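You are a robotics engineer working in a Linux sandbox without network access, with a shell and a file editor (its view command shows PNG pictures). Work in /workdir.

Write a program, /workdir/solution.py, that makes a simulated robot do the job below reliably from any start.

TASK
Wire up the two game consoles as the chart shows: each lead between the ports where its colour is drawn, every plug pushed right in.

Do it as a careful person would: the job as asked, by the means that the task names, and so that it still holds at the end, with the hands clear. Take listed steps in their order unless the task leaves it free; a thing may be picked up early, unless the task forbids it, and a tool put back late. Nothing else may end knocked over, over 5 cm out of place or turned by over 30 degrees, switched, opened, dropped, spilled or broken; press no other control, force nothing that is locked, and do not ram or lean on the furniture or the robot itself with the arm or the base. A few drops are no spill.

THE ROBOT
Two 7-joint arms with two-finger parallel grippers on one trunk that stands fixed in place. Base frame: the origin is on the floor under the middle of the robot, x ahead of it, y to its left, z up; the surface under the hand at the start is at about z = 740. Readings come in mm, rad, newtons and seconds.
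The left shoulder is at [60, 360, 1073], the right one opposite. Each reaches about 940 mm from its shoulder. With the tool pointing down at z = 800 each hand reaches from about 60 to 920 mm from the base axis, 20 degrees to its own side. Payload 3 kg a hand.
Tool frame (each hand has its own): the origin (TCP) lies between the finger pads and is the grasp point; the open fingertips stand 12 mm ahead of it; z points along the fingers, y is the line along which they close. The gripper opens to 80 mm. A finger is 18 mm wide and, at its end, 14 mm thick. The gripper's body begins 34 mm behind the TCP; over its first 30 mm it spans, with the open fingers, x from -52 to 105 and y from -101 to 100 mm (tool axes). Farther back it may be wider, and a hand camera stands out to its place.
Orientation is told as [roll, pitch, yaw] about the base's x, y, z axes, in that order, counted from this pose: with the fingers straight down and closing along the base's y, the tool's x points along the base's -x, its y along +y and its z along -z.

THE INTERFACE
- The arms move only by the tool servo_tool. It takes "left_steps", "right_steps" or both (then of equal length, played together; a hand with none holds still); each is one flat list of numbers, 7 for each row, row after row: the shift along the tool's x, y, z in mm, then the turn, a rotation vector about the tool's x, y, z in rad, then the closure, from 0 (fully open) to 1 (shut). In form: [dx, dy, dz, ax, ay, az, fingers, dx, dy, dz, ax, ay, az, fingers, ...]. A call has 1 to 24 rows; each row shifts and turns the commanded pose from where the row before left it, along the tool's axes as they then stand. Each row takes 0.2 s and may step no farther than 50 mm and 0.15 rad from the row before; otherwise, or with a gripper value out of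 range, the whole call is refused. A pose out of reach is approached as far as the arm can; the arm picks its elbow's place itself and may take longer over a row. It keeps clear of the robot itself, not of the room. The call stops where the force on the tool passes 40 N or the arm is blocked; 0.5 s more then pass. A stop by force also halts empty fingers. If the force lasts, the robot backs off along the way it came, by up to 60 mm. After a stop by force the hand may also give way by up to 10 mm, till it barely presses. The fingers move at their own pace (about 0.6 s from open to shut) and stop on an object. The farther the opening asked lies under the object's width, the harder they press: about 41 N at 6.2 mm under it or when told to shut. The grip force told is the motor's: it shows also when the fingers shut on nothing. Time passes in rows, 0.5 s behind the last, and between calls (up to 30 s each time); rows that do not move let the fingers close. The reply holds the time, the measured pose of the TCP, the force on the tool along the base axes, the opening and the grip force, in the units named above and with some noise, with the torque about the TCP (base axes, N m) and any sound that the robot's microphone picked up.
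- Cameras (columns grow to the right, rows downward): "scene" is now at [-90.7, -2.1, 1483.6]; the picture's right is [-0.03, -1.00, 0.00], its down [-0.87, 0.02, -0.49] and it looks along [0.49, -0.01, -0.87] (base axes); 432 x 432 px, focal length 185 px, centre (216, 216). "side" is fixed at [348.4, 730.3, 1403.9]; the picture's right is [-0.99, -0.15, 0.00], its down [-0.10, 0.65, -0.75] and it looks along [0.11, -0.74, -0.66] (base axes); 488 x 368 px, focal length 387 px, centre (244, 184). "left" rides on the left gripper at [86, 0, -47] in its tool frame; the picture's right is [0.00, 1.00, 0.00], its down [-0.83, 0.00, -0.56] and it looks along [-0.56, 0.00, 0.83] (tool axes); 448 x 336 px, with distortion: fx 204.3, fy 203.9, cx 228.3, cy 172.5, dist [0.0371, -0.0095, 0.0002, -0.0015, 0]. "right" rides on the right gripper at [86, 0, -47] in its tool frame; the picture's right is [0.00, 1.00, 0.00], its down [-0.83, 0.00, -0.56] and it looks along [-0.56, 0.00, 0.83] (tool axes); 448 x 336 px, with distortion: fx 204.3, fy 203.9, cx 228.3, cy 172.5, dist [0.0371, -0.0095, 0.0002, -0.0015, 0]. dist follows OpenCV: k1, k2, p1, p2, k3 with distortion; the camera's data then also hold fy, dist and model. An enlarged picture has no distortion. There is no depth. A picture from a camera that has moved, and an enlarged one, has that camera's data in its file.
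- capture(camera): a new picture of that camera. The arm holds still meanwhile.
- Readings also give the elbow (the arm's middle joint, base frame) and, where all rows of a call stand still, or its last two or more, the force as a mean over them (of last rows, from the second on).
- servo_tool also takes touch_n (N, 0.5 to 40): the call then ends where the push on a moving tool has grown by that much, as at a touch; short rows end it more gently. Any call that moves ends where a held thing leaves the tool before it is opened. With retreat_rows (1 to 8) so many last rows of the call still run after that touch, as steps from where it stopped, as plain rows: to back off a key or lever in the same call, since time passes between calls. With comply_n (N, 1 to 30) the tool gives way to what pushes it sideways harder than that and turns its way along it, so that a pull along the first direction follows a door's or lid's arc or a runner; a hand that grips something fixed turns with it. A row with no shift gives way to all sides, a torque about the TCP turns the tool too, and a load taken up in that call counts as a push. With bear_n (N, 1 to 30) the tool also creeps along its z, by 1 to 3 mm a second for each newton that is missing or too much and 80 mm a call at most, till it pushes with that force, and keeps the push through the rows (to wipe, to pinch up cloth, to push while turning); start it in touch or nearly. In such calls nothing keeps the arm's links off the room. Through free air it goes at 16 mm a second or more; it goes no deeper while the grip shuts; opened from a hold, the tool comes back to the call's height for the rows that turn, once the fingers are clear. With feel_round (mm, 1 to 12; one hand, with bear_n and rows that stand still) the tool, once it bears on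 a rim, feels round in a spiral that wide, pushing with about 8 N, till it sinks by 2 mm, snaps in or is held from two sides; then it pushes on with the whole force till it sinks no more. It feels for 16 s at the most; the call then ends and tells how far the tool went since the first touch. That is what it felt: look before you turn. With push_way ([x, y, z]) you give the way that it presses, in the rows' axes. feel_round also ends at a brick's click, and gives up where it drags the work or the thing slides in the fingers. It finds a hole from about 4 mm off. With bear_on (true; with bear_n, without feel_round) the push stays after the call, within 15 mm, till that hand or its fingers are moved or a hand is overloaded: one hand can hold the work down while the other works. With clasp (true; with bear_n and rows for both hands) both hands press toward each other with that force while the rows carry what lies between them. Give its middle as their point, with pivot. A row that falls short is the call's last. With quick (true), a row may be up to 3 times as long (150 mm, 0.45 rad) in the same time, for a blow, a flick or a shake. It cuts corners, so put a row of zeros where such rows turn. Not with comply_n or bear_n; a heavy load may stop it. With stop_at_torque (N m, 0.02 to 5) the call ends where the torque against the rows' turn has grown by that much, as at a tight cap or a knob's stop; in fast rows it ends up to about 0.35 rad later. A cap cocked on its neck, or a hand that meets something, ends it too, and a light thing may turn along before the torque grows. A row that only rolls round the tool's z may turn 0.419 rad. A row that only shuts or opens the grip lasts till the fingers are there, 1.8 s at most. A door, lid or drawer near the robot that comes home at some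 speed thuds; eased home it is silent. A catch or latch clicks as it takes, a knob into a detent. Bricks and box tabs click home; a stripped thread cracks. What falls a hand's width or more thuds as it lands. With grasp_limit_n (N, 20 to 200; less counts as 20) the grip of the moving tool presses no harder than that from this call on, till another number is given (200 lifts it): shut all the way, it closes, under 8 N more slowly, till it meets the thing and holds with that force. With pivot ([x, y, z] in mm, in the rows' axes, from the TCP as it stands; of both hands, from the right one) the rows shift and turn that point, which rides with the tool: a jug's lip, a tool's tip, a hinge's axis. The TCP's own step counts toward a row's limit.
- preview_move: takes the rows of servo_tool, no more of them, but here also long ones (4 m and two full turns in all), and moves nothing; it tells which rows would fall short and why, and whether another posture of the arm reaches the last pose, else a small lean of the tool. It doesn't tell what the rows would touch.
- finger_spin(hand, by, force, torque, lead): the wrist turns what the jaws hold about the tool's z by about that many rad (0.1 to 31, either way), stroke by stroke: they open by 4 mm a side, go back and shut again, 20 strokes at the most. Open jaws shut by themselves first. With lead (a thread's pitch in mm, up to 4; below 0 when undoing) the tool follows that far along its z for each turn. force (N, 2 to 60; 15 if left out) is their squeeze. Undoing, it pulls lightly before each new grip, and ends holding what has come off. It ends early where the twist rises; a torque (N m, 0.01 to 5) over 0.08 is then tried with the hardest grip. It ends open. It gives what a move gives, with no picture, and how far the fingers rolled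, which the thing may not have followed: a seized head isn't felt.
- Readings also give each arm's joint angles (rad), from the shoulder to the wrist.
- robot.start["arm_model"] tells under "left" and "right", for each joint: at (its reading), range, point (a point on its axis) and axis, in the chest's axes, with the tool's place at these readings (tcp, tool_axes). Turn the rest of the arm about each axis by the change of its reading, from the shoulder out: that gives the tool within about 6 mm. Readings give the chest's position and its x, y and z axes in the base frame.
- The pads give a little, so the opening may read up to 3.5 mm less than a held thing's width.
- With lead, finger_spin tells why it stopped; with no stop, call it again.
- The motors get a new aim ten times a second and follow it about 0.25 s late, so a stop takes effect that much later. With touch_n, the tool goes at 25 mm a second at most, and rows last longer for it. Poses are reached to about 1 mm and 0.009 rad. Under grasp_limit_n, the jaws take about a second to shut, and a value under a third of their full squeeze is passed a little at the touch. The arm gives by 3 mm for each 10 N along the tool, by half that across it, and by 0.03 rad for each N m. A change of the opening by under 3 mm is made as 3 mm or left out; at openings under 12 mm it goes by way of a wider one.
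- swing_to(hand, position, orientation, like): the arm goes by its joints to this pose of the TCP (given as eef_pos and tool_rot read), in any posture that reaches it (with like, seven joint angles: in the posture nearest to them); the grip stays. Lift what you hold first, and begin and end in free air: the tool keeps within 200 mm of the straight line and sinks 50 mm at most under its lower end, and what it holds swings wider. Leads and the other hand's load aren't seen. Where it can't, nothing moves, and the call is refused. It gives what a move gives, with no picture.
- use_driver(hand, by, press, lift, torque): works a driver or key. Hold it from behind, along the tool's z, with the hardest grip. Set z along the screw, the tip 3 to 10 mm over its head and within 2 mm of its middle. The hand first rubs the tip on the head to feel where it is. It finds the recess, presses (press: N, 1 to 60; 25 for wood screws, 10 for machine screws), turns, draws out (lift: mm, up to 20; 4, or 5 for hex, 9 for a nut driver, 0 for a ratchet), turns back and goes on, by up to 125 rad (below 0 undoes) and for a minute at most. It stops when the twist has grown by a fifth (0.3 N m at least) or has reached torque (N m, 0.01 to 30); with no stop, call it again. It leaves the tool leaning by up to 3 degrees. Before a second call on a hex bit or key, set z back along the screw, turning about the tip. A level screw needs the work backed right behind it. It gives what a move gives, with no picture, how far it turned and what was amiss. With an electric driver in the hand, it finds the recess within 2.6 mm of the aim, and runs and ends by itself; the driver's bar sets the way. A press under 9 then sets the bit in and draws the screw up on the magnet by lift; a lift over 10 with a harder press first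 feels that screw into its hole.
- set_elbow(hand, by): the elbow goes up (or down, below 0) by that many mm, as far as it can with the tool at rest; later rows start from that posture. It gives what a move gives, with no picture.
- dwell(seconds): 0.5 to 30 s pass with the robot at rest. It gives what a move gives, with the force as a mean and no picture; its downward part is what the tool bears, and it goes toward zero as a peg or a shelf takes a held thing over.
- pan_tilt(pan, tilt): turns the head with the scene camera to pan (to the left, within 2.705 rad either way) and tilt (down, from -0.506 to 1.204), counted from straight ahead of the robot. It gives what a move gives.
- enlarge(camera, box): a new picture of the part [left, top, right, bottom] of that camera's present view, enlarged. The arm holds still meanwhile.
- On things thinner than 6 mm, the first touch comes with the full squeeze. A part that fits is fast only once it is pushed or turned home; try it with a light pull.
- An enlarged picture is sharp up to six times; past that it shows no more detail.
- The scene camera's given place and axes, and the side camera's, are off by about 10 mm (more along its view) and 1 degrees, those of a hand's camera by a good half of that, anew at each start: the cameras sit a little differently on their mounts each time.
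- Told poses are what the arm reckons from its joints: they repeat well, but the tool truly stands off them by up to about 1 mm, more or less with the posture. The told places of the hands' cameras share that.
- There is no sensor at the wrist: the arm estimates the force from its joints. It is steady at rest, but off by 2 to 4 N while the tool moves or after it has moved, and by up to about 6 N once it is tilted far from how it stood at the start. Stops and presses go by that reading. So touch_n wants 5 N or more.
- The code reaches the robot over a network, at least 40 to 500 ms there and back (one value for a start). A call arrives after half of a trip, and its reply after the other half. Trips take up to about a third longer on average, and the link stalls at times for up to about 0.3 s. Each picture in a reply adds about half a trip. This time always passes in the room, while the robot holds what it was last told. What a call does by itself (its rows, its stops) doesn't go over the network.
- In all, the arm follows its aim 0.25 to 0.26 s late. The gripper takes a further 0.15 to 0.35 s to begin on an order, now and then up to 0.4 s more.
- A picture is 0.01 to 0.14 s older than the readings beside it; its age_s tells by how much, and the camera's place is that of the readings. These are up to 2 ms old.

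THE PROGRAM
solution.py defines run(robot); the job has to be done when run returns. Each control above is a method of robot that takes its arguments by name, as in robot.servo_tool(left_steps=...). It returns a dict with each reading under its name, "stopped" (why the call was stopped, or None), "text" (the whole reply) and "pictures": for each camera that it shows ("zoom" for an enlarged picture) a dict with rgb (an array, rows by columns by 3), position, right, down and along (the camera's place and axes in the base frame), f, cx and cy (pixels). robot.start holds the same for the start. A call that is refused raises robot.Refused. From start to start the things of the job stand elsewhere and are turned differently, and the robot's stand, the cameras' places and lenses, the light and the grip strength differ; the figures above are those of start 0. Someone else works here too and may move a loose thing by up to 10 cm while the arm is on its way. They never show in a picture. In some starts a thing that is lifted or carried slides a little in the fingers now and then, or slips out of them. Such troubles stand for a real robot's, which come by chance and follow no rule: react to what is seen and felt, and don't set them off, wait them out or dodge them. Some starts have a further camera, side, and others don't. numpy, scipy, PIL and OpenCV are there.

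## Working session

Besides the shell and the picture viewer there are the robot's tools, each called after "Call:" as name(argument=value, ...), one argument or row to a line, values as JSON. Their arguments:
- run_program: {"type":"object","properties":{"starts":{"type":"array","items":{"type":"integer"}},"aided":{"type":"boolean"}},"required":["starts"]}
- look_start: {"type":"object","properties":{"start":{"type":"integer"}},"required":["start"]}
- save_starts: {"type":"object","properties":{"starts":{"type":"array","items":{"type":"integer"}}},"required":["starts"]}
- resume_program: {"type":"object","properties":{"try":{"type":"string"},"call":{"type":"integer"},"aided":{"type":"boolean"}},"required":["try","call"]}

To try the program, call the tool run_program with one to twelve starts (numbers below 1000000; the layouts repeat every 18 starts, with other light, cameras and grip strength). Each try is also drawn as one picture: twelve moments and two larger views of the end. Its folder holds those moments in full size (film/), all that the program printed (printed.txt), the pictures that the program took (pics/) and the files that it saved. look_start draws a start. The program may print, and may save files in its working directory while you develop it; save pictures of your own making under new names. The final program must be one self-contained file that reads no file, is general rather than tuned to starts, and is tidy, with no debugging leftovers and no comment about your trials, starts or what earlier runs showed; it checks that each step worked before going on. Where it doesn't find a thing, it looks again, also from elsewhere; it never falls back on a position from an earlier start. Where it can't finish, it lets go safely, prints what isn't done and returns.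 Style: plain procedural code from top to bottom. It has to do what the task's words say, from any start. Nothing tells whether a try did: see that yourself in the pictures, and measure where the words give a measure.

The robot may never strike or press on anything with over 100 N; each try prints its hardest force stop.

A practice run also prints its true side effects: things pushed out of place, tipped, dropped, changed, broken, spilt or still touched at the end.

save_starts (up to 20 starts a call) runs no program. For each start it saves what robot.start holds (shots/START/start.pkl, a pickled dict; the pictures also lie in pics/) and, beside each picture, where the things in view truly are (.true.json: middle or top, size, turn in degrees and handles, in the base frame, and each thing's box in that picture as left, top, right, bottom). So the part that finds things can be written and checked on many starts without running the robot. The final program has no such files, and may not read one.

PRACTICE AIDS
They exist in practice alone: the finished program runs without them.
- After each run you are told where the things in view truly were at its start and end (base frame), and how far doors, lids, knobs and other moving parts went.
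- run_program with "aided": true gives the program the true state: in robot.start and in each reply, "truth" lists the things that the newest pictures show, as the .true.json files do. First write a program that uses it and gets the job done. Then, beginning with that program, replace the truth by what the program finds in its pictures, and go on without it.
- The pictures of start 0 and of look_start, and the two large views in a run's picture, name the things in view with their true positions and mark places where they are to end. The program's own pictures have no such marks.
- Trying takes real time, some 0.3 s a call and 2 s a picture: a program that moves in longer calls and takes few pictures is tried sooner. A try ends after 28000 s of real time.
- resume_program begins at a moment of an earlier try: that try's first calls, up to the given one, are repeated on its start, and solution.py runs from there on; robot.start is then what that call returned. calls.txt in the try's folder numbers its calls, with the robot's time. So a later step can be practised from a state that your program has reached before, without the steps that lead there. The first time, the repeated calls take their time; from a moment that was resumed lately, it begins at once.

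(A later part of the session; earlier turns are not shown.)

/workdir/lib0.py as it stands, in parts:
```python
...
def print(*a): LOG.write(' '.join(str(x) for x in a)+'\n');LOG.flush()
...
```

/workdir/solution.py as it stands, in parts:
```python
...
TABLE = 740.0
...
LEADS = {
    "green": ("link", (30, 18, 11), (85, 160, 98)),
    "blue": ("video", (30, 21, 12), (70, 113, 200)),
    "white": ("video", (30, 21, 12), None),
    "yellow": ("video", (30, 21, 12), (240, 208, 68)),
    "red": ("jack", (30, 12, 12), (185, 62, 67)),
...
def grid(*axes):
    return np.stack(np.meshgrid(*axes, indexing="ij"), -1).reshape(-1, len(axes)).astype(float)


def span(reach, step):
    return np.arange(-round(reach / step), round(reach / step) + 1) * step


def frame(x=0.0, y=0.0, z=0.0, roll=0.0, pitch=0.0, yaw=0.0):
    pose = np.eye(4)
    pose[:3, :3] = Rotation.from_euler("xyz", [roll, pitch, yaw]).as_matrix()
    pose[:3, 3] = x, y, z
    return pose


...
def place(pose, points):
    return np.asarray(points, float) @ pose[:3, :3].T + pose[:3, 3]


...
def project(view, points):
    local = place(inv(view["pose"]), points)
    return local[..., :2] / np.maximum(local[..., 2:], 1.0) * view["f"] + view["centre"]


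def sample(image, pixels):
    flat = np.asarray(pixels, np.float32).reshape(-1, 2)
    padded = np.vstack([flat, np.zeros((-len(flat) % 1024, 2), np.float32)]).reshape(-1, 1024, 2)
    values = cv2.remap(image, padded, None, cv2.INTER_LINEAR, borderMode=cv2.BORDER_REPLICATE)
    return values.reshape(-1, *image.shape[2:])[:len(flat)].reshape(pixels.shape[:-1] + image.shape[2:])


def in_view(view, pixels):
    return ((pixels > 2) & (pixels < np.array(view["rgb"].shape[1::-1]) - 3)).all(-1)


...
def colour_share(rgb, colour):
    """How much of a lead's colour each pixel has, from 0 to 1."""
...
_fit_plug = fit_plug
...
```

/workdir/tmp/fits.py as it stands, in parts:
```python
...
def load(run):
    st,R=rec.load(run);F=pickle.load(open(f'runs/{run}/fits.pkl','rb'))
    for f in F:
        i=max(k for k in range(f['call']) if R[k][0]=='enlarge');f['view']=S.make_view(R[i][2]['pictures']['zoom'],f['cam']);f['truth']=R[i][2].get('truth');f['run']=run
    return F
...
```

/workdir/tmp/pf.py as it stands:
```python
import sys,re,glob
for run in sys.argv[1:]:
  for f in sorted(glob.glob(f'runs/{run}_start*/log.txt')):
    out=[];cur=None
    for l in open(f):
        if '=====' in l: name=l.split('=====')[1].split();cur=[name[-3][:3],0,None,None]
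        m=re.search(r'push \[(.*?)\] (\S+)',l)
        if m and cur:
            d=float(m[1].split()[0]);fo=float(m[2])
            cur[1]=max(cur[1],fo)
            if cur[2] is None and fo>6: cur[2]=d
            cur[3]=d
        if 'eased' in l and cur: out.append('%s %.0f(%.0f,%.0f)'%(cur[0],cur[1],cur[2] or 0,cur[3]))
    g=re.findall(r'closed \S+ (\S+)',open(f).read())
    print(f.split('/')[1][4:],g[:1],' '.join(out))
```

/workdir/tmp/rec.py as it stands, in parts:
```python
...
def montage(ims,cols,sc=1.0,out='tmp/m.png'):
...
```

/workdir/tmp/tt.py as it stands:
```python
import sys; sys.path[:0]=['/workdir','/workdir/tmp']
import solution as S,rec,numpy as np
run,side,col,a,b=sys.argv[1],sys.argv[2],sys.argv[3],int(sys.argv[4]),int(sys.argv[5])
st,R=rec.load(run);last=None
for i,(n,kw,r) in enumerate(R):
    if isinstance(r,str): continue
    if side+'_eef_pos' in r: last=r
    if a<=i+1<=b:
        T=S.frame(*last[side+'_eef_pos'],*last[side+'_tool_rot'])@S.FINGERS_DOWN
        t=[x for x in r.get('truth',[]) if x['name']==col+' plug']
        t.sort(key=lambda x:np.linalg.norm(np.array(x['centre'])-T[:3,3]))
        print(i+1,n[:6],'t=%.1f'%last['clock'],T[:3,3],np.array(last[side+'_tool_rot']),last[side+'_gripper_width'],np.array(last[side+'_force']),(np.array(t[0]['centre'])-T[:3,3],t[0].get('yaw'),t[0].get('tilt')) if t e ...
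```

```bash
cd /workdir && awk -F'[][]' '$2>=320' runs/014_start4/log.txt | cut -c1-130; python3 tmp/tt.py 014_start4 right red 327 346 | cut -c1-170
```

```text
[323] held red [-0.6  -0.06 -0.51] [ 0.    0.41 -0.02] 0.98
[323] port speaker AUDIO [0.   0.29 0.04] [ 725.14 -379.7   773.34] 0.50 1.00
[328] lined [-13.91  -0.11   0.62] [ 0.   0.6 -0.5] [-0.01  0.69 -0.14  2.13 -0.68 -0.22  0.61]
[329]   push [-10.74   0.37  -0.03] 5.99 [-6.  -1.1  0.5]
[330]   push [-9.48 -0.02  0.16] 5.89 [-5.9 -0.7 -0.5]
[331]   push [-8.08 -0.01 -0.24] 5.40 [-5.4  0.  -0.8]
[332]   push [-7.48  0.14  0.06] 6.70 [-6.7  0.  -0.7]
[333]   push [-6.59 -0.02 -0.06] 10.10 [-10.1  -0.1   0.3]
[334]   push [-6.21 -0.12 -0.31] 13.09 [-13.1  -0.7   0.6]
[335]   push [-6.11 -0.12 -0.41] 14.19 [-14.2  -0.7   0.7]
[336]   push [-4.44 -0.08 -1.07] 13.90 [-13.9  -0.5  -0.9]
[337]   push [-4.46 -0.03 -1.12] 16.90 [-16.9  -0.4  -0.4]
[338]   push [-3.97 -0.13 -1.14] 20.00 [-20.   -0.2   0.3]
[339]   push [-3.59 -0.05 -1.49] 23.00 [-23.    0.    1.5]
[340]   push [-3.42 -0.07 -1.55] 25.10 [-25.1  -0.1   1.9]
[341]   push [-1.12  0.05 -1.15] 22.20 [-22.2  -0.3   0.4]
[342] heard: snap
[342]   push [ 0.71 -0.14 -0.79] 22.90 [-22.9  -0.4   1.1]
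[343]   eased [ 0.65 -0.09 -0.69] [-14.2  -0.6  -1.1]
[347] front speaker [ 726.37 -380.01] -0.00 0.42 0.83
[347] in port speaker AUDIO [0.56 0.51 0.  ] 0.99
327 servo_ t=474.1 [ 684.3 -379.6  784.2] [ 0.   -0.5  -0.01] 10.2 [ 0.1  0.2 -0.1] (array([ 13.7,  -0.4, -11.2]), -91.0, 90)
328 servo_ t=475.2 [ 685.3 -379.5  785.3] [ 0.   -0.5  -0.01] 10.2 [ 0.   0.6 -0.5] (array([ 13.7,  -0.5, -11.3]), -91.0, 90)
329 servo_ t=477.7 [ 688.5 -379.   784.7] [ 0.   -0.5  -0.01] 10.2 [-6.  -0.5  0. ] (array([ 13.5,  -1. , -10.7]), -91.0, 90)
330 servo_ t=479.4 [ 689.8 -379.4  785. ] [ 0.   -0.5  -0.01] 10.2 [-5.9 -0.1 -1. ] (array([ 13.2,  -0.6, -11. ]), -91.0, 90)
331 servo_ t=481.1 [ 691.2 -379.4  784.6] [ 0.   -0.5  -0.01] 10.2 [-5.4  0.6 -1.3] (array([ 13.8,  -0.6, -10.6]), -90.0, 90)
332 servo_ t=482.8 [ 691.8 -379.3  784.9] [ 0.   -0.5  -0.01] 10.2 [-6.7  0.6 -1.2] (array([ 14.2,  -0.7, -10.9]), -90.0, 90)
333 servo_ t=484.5 [ 692.7 -379.4  784.8] [ 0.   -0.5  -0.01] 10.2 [-10.1   0.5  -0.2] (array([ 13.3,  -0.6, -10.8]), -91.0, 90)
334 servo_ t=486.2 [ 693.1 -379.5  784.6] [ 0.   -0.49 -0.01] 10.2 [-13.1  -0.1   0.1] (array([ 13.9,  -0.5, -10.6]), -91.0, 90)
335 servo_ t=487.9 [ 693.2 -379.5  784.5] [ 0.   -0.49 -0.01] 10.2 [-14.2  -0.1   0.2] (array([ 13.8,  -0.5, -10.5]), -91.0, 91)
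336 servo_ t=489.6 [ 694.9 -379.5  783.9] [ 0.   -0.49 -0.01] 10.2 [-13.9   0.1  -1.4] (array([ 13.1,  -0.5, -10.9]), -91.0, 92)
337 servo_ t=491.3 [ 694.9 -379.5  783.9] [ 0.   -0.49 -0.01] 10.2 [-16.9   0.2  -0.9] (array([ 13.1,  -0.5, -10.9]), -90.0, 92)
338 servo_ t=493.0 [ 695.4 -379.6  783.9] [ 0.   -0.49 -0.01] 10.2 [-20.    0.4  -0.2] (array([ 13.6,  -0.4, -10.9]), -90.0, 92)
339 servo_ t=494.7 [ 695.8 -379.5  783.6] [ 0.   -0.49 -0.01] 10.2 [-23.    0.6   1. ] (array([ 13.2,  -0.5, -10.6]), -90.0, 93)
340 servo_ t=496.4 [ 696.  -379.5  783.6] [ 0.   -0.48 -0.01] 10.2 [-25.1   0.5   1.4] (array([ 13. ,  -0.5, -10.6]), -90.0, 93)
341 servo_ t=498.1 [ 698.3 -379.4  784. ] [ 0.   -0.48 -0.01] 10.2 [-22.2   0.3  -0.1] (array([ 12.7,  -0.6, -11. ]), -91.0, 92)
342 servo_ t=499.8 [ 700.1 -379.6  784.3] [ 0.   -0.49 -0.01] 10.2 [-22.9   0.2   0.6] (array([ 12.9,  -0.4, -11.3]), -90.0, 92)
343 servo_ t=501.5 [ 700.  -379.6  784.3] [ 0.   -0.49 -0.01] 10.2 [-14.2   0.   -1.6] (array([ 13. ,  -0.4, -11.3]), -90.0, 92)
344 servo_ t=503.8 [ 700.  -379.6  784.4] [ 0.   -0.49 -0.01] 22.4 [-0.9  0.  -0.5] (array([ 13. ,  -0.4, -11.4]), -90.0, 91)
345 servo_ t=505.3 [ 685.7 -378.8  819.4] [ 0.   -0.5  -0.01] 22.4 [-0.2 -0.2 -1.1] (array([ 27.3,  -1.2, -46.4]), -90.0, 91)
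346 servo_ t=506.8 [ 610.6 -379.8  900. ] [-0.01 -0.16 -0.  ] 22.4 [-0.3  0.6  0. ] (array([ 102.4,   -0.2, -127. ]), -90.0, 91)
```

```bash
cd /workdir && cat > tmp/t5.py <<'E'
import sys; sys.path[:0]=['/workdir','/workdir/tmp']
from solution import *
import solution as S,fits,rec,pickle,os,time
if not os.path.exists('tmp/held.pkl'):
    F=[f for run in ('014_start0','014_start4','014_start9','014_start16') for f in fits.load(run) if f['hand'] is not None]
    pickle.dump(F,open('tmp/held.pkl','wb'))
F=pickle.load(open('tmp/held.pkl','rb'))
def fit_held(view,colour,hand,plug):
    changes = grid(span(14, 1), [0], span(6, 0.75), [0], span(0.32, 0.08), [0])
    p,sh=S._fit_plug(view,colour,plug,changes,[4,0.7,3,0,0.1,0.02],hand)
    changes = grid(span(2, 1), span(.5,.5), span(1.5, 0.5), [0], span(0.06, 0.06), [0])
    return S._fit_plug(view,colour,p,changes,[2,0.7,2,0,0.05,0.02],hand)
rng=np.random.default_rng(0)
def tip(d): return place(d,[8,0,0])-[8,0,0]
for f in F:
    ref=f['out'][0];s=f"{f['run'][9:]:2} {f['call']:3} {f['colour'][:3]} "
    for k in range(4):
        e=frame(rng.uniform(-9,9),0,rng.uniform(-3,3),pitch=rng.uniform(-.15,.15)) if k else np.eye(4)
        g=f['pose']@frame(-20)@e@frame(20)
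        p,sh=fit_held(f['view'],f['colour'],f['hand'],g);d=inv(ref)@p
        t=tip(d);s+=' | %4.1f %4.1f %5.2f %.2f'%(t[0],t[2],Rotation.from_matrix(d[:3,:3]).as_euler('xyz')[1],sh)
    print(s)
E
time python3 tmp/t5.py
```

```text
0   47 gre  |  0.0 -0.0 -0.00 1.00 | -0.0  0.0 -0.00 1.00 | -0.0  0.0  0.00 1.00 | -0.0  0.0 -0.00 1.00
0   79 gre  |  6.5 -1.3 -0.06 0.96 |  6.6 -1.3 -0.06 0.96 |  6.6 -1.3 -0.06 0.96 |  6.4 -1.3 -0.06 0.96
0  115 gre  |  0.4 -0.0 -0.00 1.00 |  0.4 -0.0 -0.00 1.00 |  0.2 -0.0 -0.00 1.00 |  0.1 -0.9  0.08 0.72
0  147 blu  |  0.0 -0.0 -0.00 1.00 |  1.2 -0.3 -0.01 1.00 |  1.2 -0.3 -0.02 1.00 |  1.2 -0.3 -0.02 1.00
0  178 blu  |  0.0  0.0 -0.00 1.00 |  0.0  0.0 -0.00 1.00 |  0.0  0.0 -0.00 1.00 |  0.0  0.0 -0.00 1.00
0  211 whi  | -0.0  0.0  0.00 0.98 | -0.4 -0.0  0.00 0.98 | -0.1  0.0  0.00 0.96 | -3.6  6.4 -0.17 0.87
0  241 whi  |  0.0 -0.0  0.00 0.98 | -0.0 -0.0  0.00 0.98 | -0.0 -0.0 -0.00 0.98 | -0.0 -0.0 -0.00 0.98
0  273 yel  |  0.0 -0.0 -0.00 1.00 |  0.0 -0.0 -0.00 1.00 |  0.0 -0.0 -0.00 1.00 |  0.0 -0.0 -0.00 1.00
0  326 yel  |  0.0  0.0 -0.00 1.00 | -0.0  0.0 -0.00 1.00 | -0.0  0.0 -0.00 1.00 |  0.0  0.0 -0.00 1.00
0  358 red  |  0.2 -0.0 -0.00 0.96 |  0.2 -0.0 -0.00 0.96 |  0.2 -0.0 -0.00 0.96 |  0.7 -0.0 -0.01 0.94
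0  393 red  |  0.6 -0.0 -0.00 1.00 |  0.6 -0.0 -0.00 1.00 |  0.9 -2.1  0.06 0.80 |  0.2 -1.9  0.05 0.85
4   47 gre  |  0.1 -0.0 -0.00 1.00 |  0.2 -0.0 -0.00 1.00 |  0.2 -0.0 -0.00 1.00 |  0.1 -0.0 -0.00 1.00
4   77 gre  |  0.0  0.0 -0.00 1.00 | -0.0  0.0 -0.00 1.00 | -0.0 -0.0  0.00 1.00 |  0.0  0.0 -0.00 1.00
4  107 blu  |  0.2 -0.0 -0.00 1.00 |  0.2 -0.0 -0.00 1.00 |  0.1 -0.0 -0.00 1.00 |  0.3 -0.0 -0.00 1.00
4  138 blu  | -0.0  0.0  0.00 1.00 | -0.0  0.0  0.00 1.00 | -0.0  0.0  0.00 1.00 | -0.0  0.0  0.00 1.00
4  169 whi  | -0.2 -0.4  0.04 0.98 | -0.3 -0.4  0.04 0.98 | -0.2 -0.4  0.04 0.98 | -0.5  1.7 -0.15 0.72
4  198 whi  |  0.0  0.3 -0.03 0.91 | -1.3  1.0 -0.09 0.89 | -5.3 -3.0  0.12 0.86 | -0.5  0.3 -0.03 0.92
4  229 yel  |  0.1 -0.0 -0.00 1.00 |  0.1 -0.0 -0.00 1.00 |  0.1 -0.0 -0.00 1.00 |  0.1 -0.0 -0.00 1.00
4  259 yel  | -0.0  0.0  0.00 1.00 | -0.0  0.0 -0.00 1.00 | -0.0  0.0  0.00 1.00 | -0.0  0.0  0.00 1.00
4  290 red  |  0.3 -0.1 -0.00 0.91 |  4.9 -0.8 -0.06 0.90 |  8.9 -5.5  0.29 0.85 |  1.2 -1.6  0.13 0.88
4  323 red  | -0.7 -0.0  0.01 1.00 |  3.8  0.0 -0.03 0.91 |  3.5  0.0 -0.03 0.91 | -0.8 -0.0  0.01 0.94
9   47 gre  |  0.0 -0.0 -0.00 0.98 |  0.0 -0.0 -0.00 0.98 |  0.0 -0.0  0.00 0.98 |  0.0 -0.0 -0.00 0.98
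9   78 gre  |  0.2 -0.0 -0.00 1.00 |  0.5 -0.1 -0.01 1.00 | -0.0  0.0  0.00 1.00 |  0.5 -0.1 -0.01 1.00
9  109 blu  |  0.0  0.0 -0.00 0.99 | -0.0  0.0 -0.00 0.99 |  0.0 -0.0 -0.00 0.99 |  0.0 -0.0 -0.00 0.99
9  140 blu  |  0.0 -0.0 -0.00 1.00 |  0.0 -0.0 -0.00 1.00 |  0.1 -0.0 -0.00 1.00 | -0.0  0.0  0.00 1.00
9  218 whi  |  0.0 -0.1  0.00 0.98 |  0.0  0.0 -0.00 0.98 |  0.1 -2.0  0.06 0.98 |  0.1 -2.1  0.06 0.98
9  250 yel  |  0.2 -0.0 -0.00 1.00 |  0.2 -0.0 -0.00 1.00 |  0.2 -0.1 -0.00 1.00 |  0.2 -0.0 -0.00 1.00
9  283 yel  |  0.1 -0.0 -0.00 1.00 |  0.1 -0.0 -0.00 1.00 |  0.2 -0.0 -0.00 1.00 |  0.4 -0.1 -0.00 1.00
9  314 red  |  1.4  0.0 -0.01 0.88 |  2.1  0.0 -0.02 0.88 |  1.1  0.0 -0.01 0.88 |  2.2  0.0 -0.02 0.88
16  47 gre  |  0.1 -0.0 -0.00 1.00 |  0.1 -0.0 -0.00 1.00 |  0.1 -0.0 -0.00 1.00 |  0.0 -0.0 -0.00 1.00
16  78 gre  |  0.2 -0.0 -0.00 1.00 |  0.2 -0.1 -0.00 1.00 |  0.2 -0.1 -0.00 1.00 |  0.2 -0.1 -0.00 1.00
16 111 blu  |  0.2 -0.0 -0.00 1.00 |  0.2 -0.0 -0.00 1.00 |  0.2 -0.0 -0.00 1.00 |  0.2 -0.0 -0.00 1.00
16 143 blu  |  0.3 -0.1 -0.00 1.00 |  0.4 -0.1 -0.01 1.00 |  0.3 -0.1 -0.00 1.00 |  0.3 -0.1 -0.00 1.00
16 175 whi  | -0.1  0.0  0.00 1.00 | -0.1  0.0  0.00 1.00 | -0.1  0.0  0.00 1.00 | -0.1  0.0  0.00 1.00
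16 204 whi  |  0.2  0.0 -0.00 0.98 | -3.8 -9.4  0.30 0.79 |  0.1  0.0 -0.00 0.98 |  0.3 -2.6  0.07 0.90
16 234 yel  |  0.2 -0.0 -0.00 1.00 |  0.2 -0.0 -0.00 1.00 |  0.2 -0.0 -0.00 1.00 |  0.2 -0.0 -0.00 1.00
16 266 yel  | -0.1  0.0  0.00 1.00 | -0.1  0.0  0.00 1.00 | -0.1  0.0  0.00 1.00 | -0.1  0.0  0.00 1.00
16 296 red  | -0.0  0.0  0.00 0.86 | -0.3  0.1  0.00 0.84 |  5.5 -1.0 -0.06 0.76 |  4.3 -0.8 -0.05 0.72
16 329 red  |  0.5 -0.0 -0.00 0.85 |  0.5 -0.0 -0.00 0.85 | -0.4  0.0  0.00 0.88 |  0.9 -2.8  0.07 1.00
real	0m13.103s
user	0m11.865s
sys	0m0.931s
```

```bash
cd /workdir
cat > tmp/t6.py <<'E'
import sys; sys.path[:0]=['/workdir','/workdir/tmp']
from solution import *
import solution as S,fits,rec,pickle,os,time
if not os.path.exists('tmp/hover.pkl'):
    F=[f for run in ('014_start0','014_start4','014_start9','014_start16') for f in fits.load(run) if f['hand'] is None and f['pose'][2,3]<760]
    pickle.dump(F,open('tmp/hover.pkl','wb'))
F=pickle.load(open('tmp/hover.pkl','rb'))
def clutter(view,pose,xs,ys):
    pixels=project(view,place(pose,grid(xs,ys,[0])))
    rgb=sample(cv2.blur(view['rgb'],(3,3)),pixels).reshape(len(xs),len(ys),3)
    level=np.clip(0.8*rgb.min(2),0,255).astype(np.uint8)
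    ridge=level/(cv2.morphologyEx(level,cv2.MORPH_OPEN,np.ones((9,9),np.uint8))+1.0)
    col=np.max([colour_share(rgb,c) for c in LEADS if c!='white'],axis=0)
    v=in_view(view,pixels).reshape(col.shape)
    return rgb,(col>.5)&v,(ridge>1.08)&v
ims=[]
for f in F:
    p=f['out'][0].copy();p[2,3]=TABLE+3
    rgb,c,r=clutter(f['view'],p,np.arange(10,-50,-1.),np.arange(38,-39,-1.))
    o=rgb.copy();o[r]=[255,0,255];o[c]=[0,255,255]
    ims.append((f['run'][9:]+' %d'%f['call'],cv2.resize(np.hstack([rgb,o]),None,fx=1.6,fy=1.6,interpolation=cv2.INTER_NEAREST),0))
rec.montage(ims,6,1)
E
python3 tmp/t6.py
```

```text
(no output)
```

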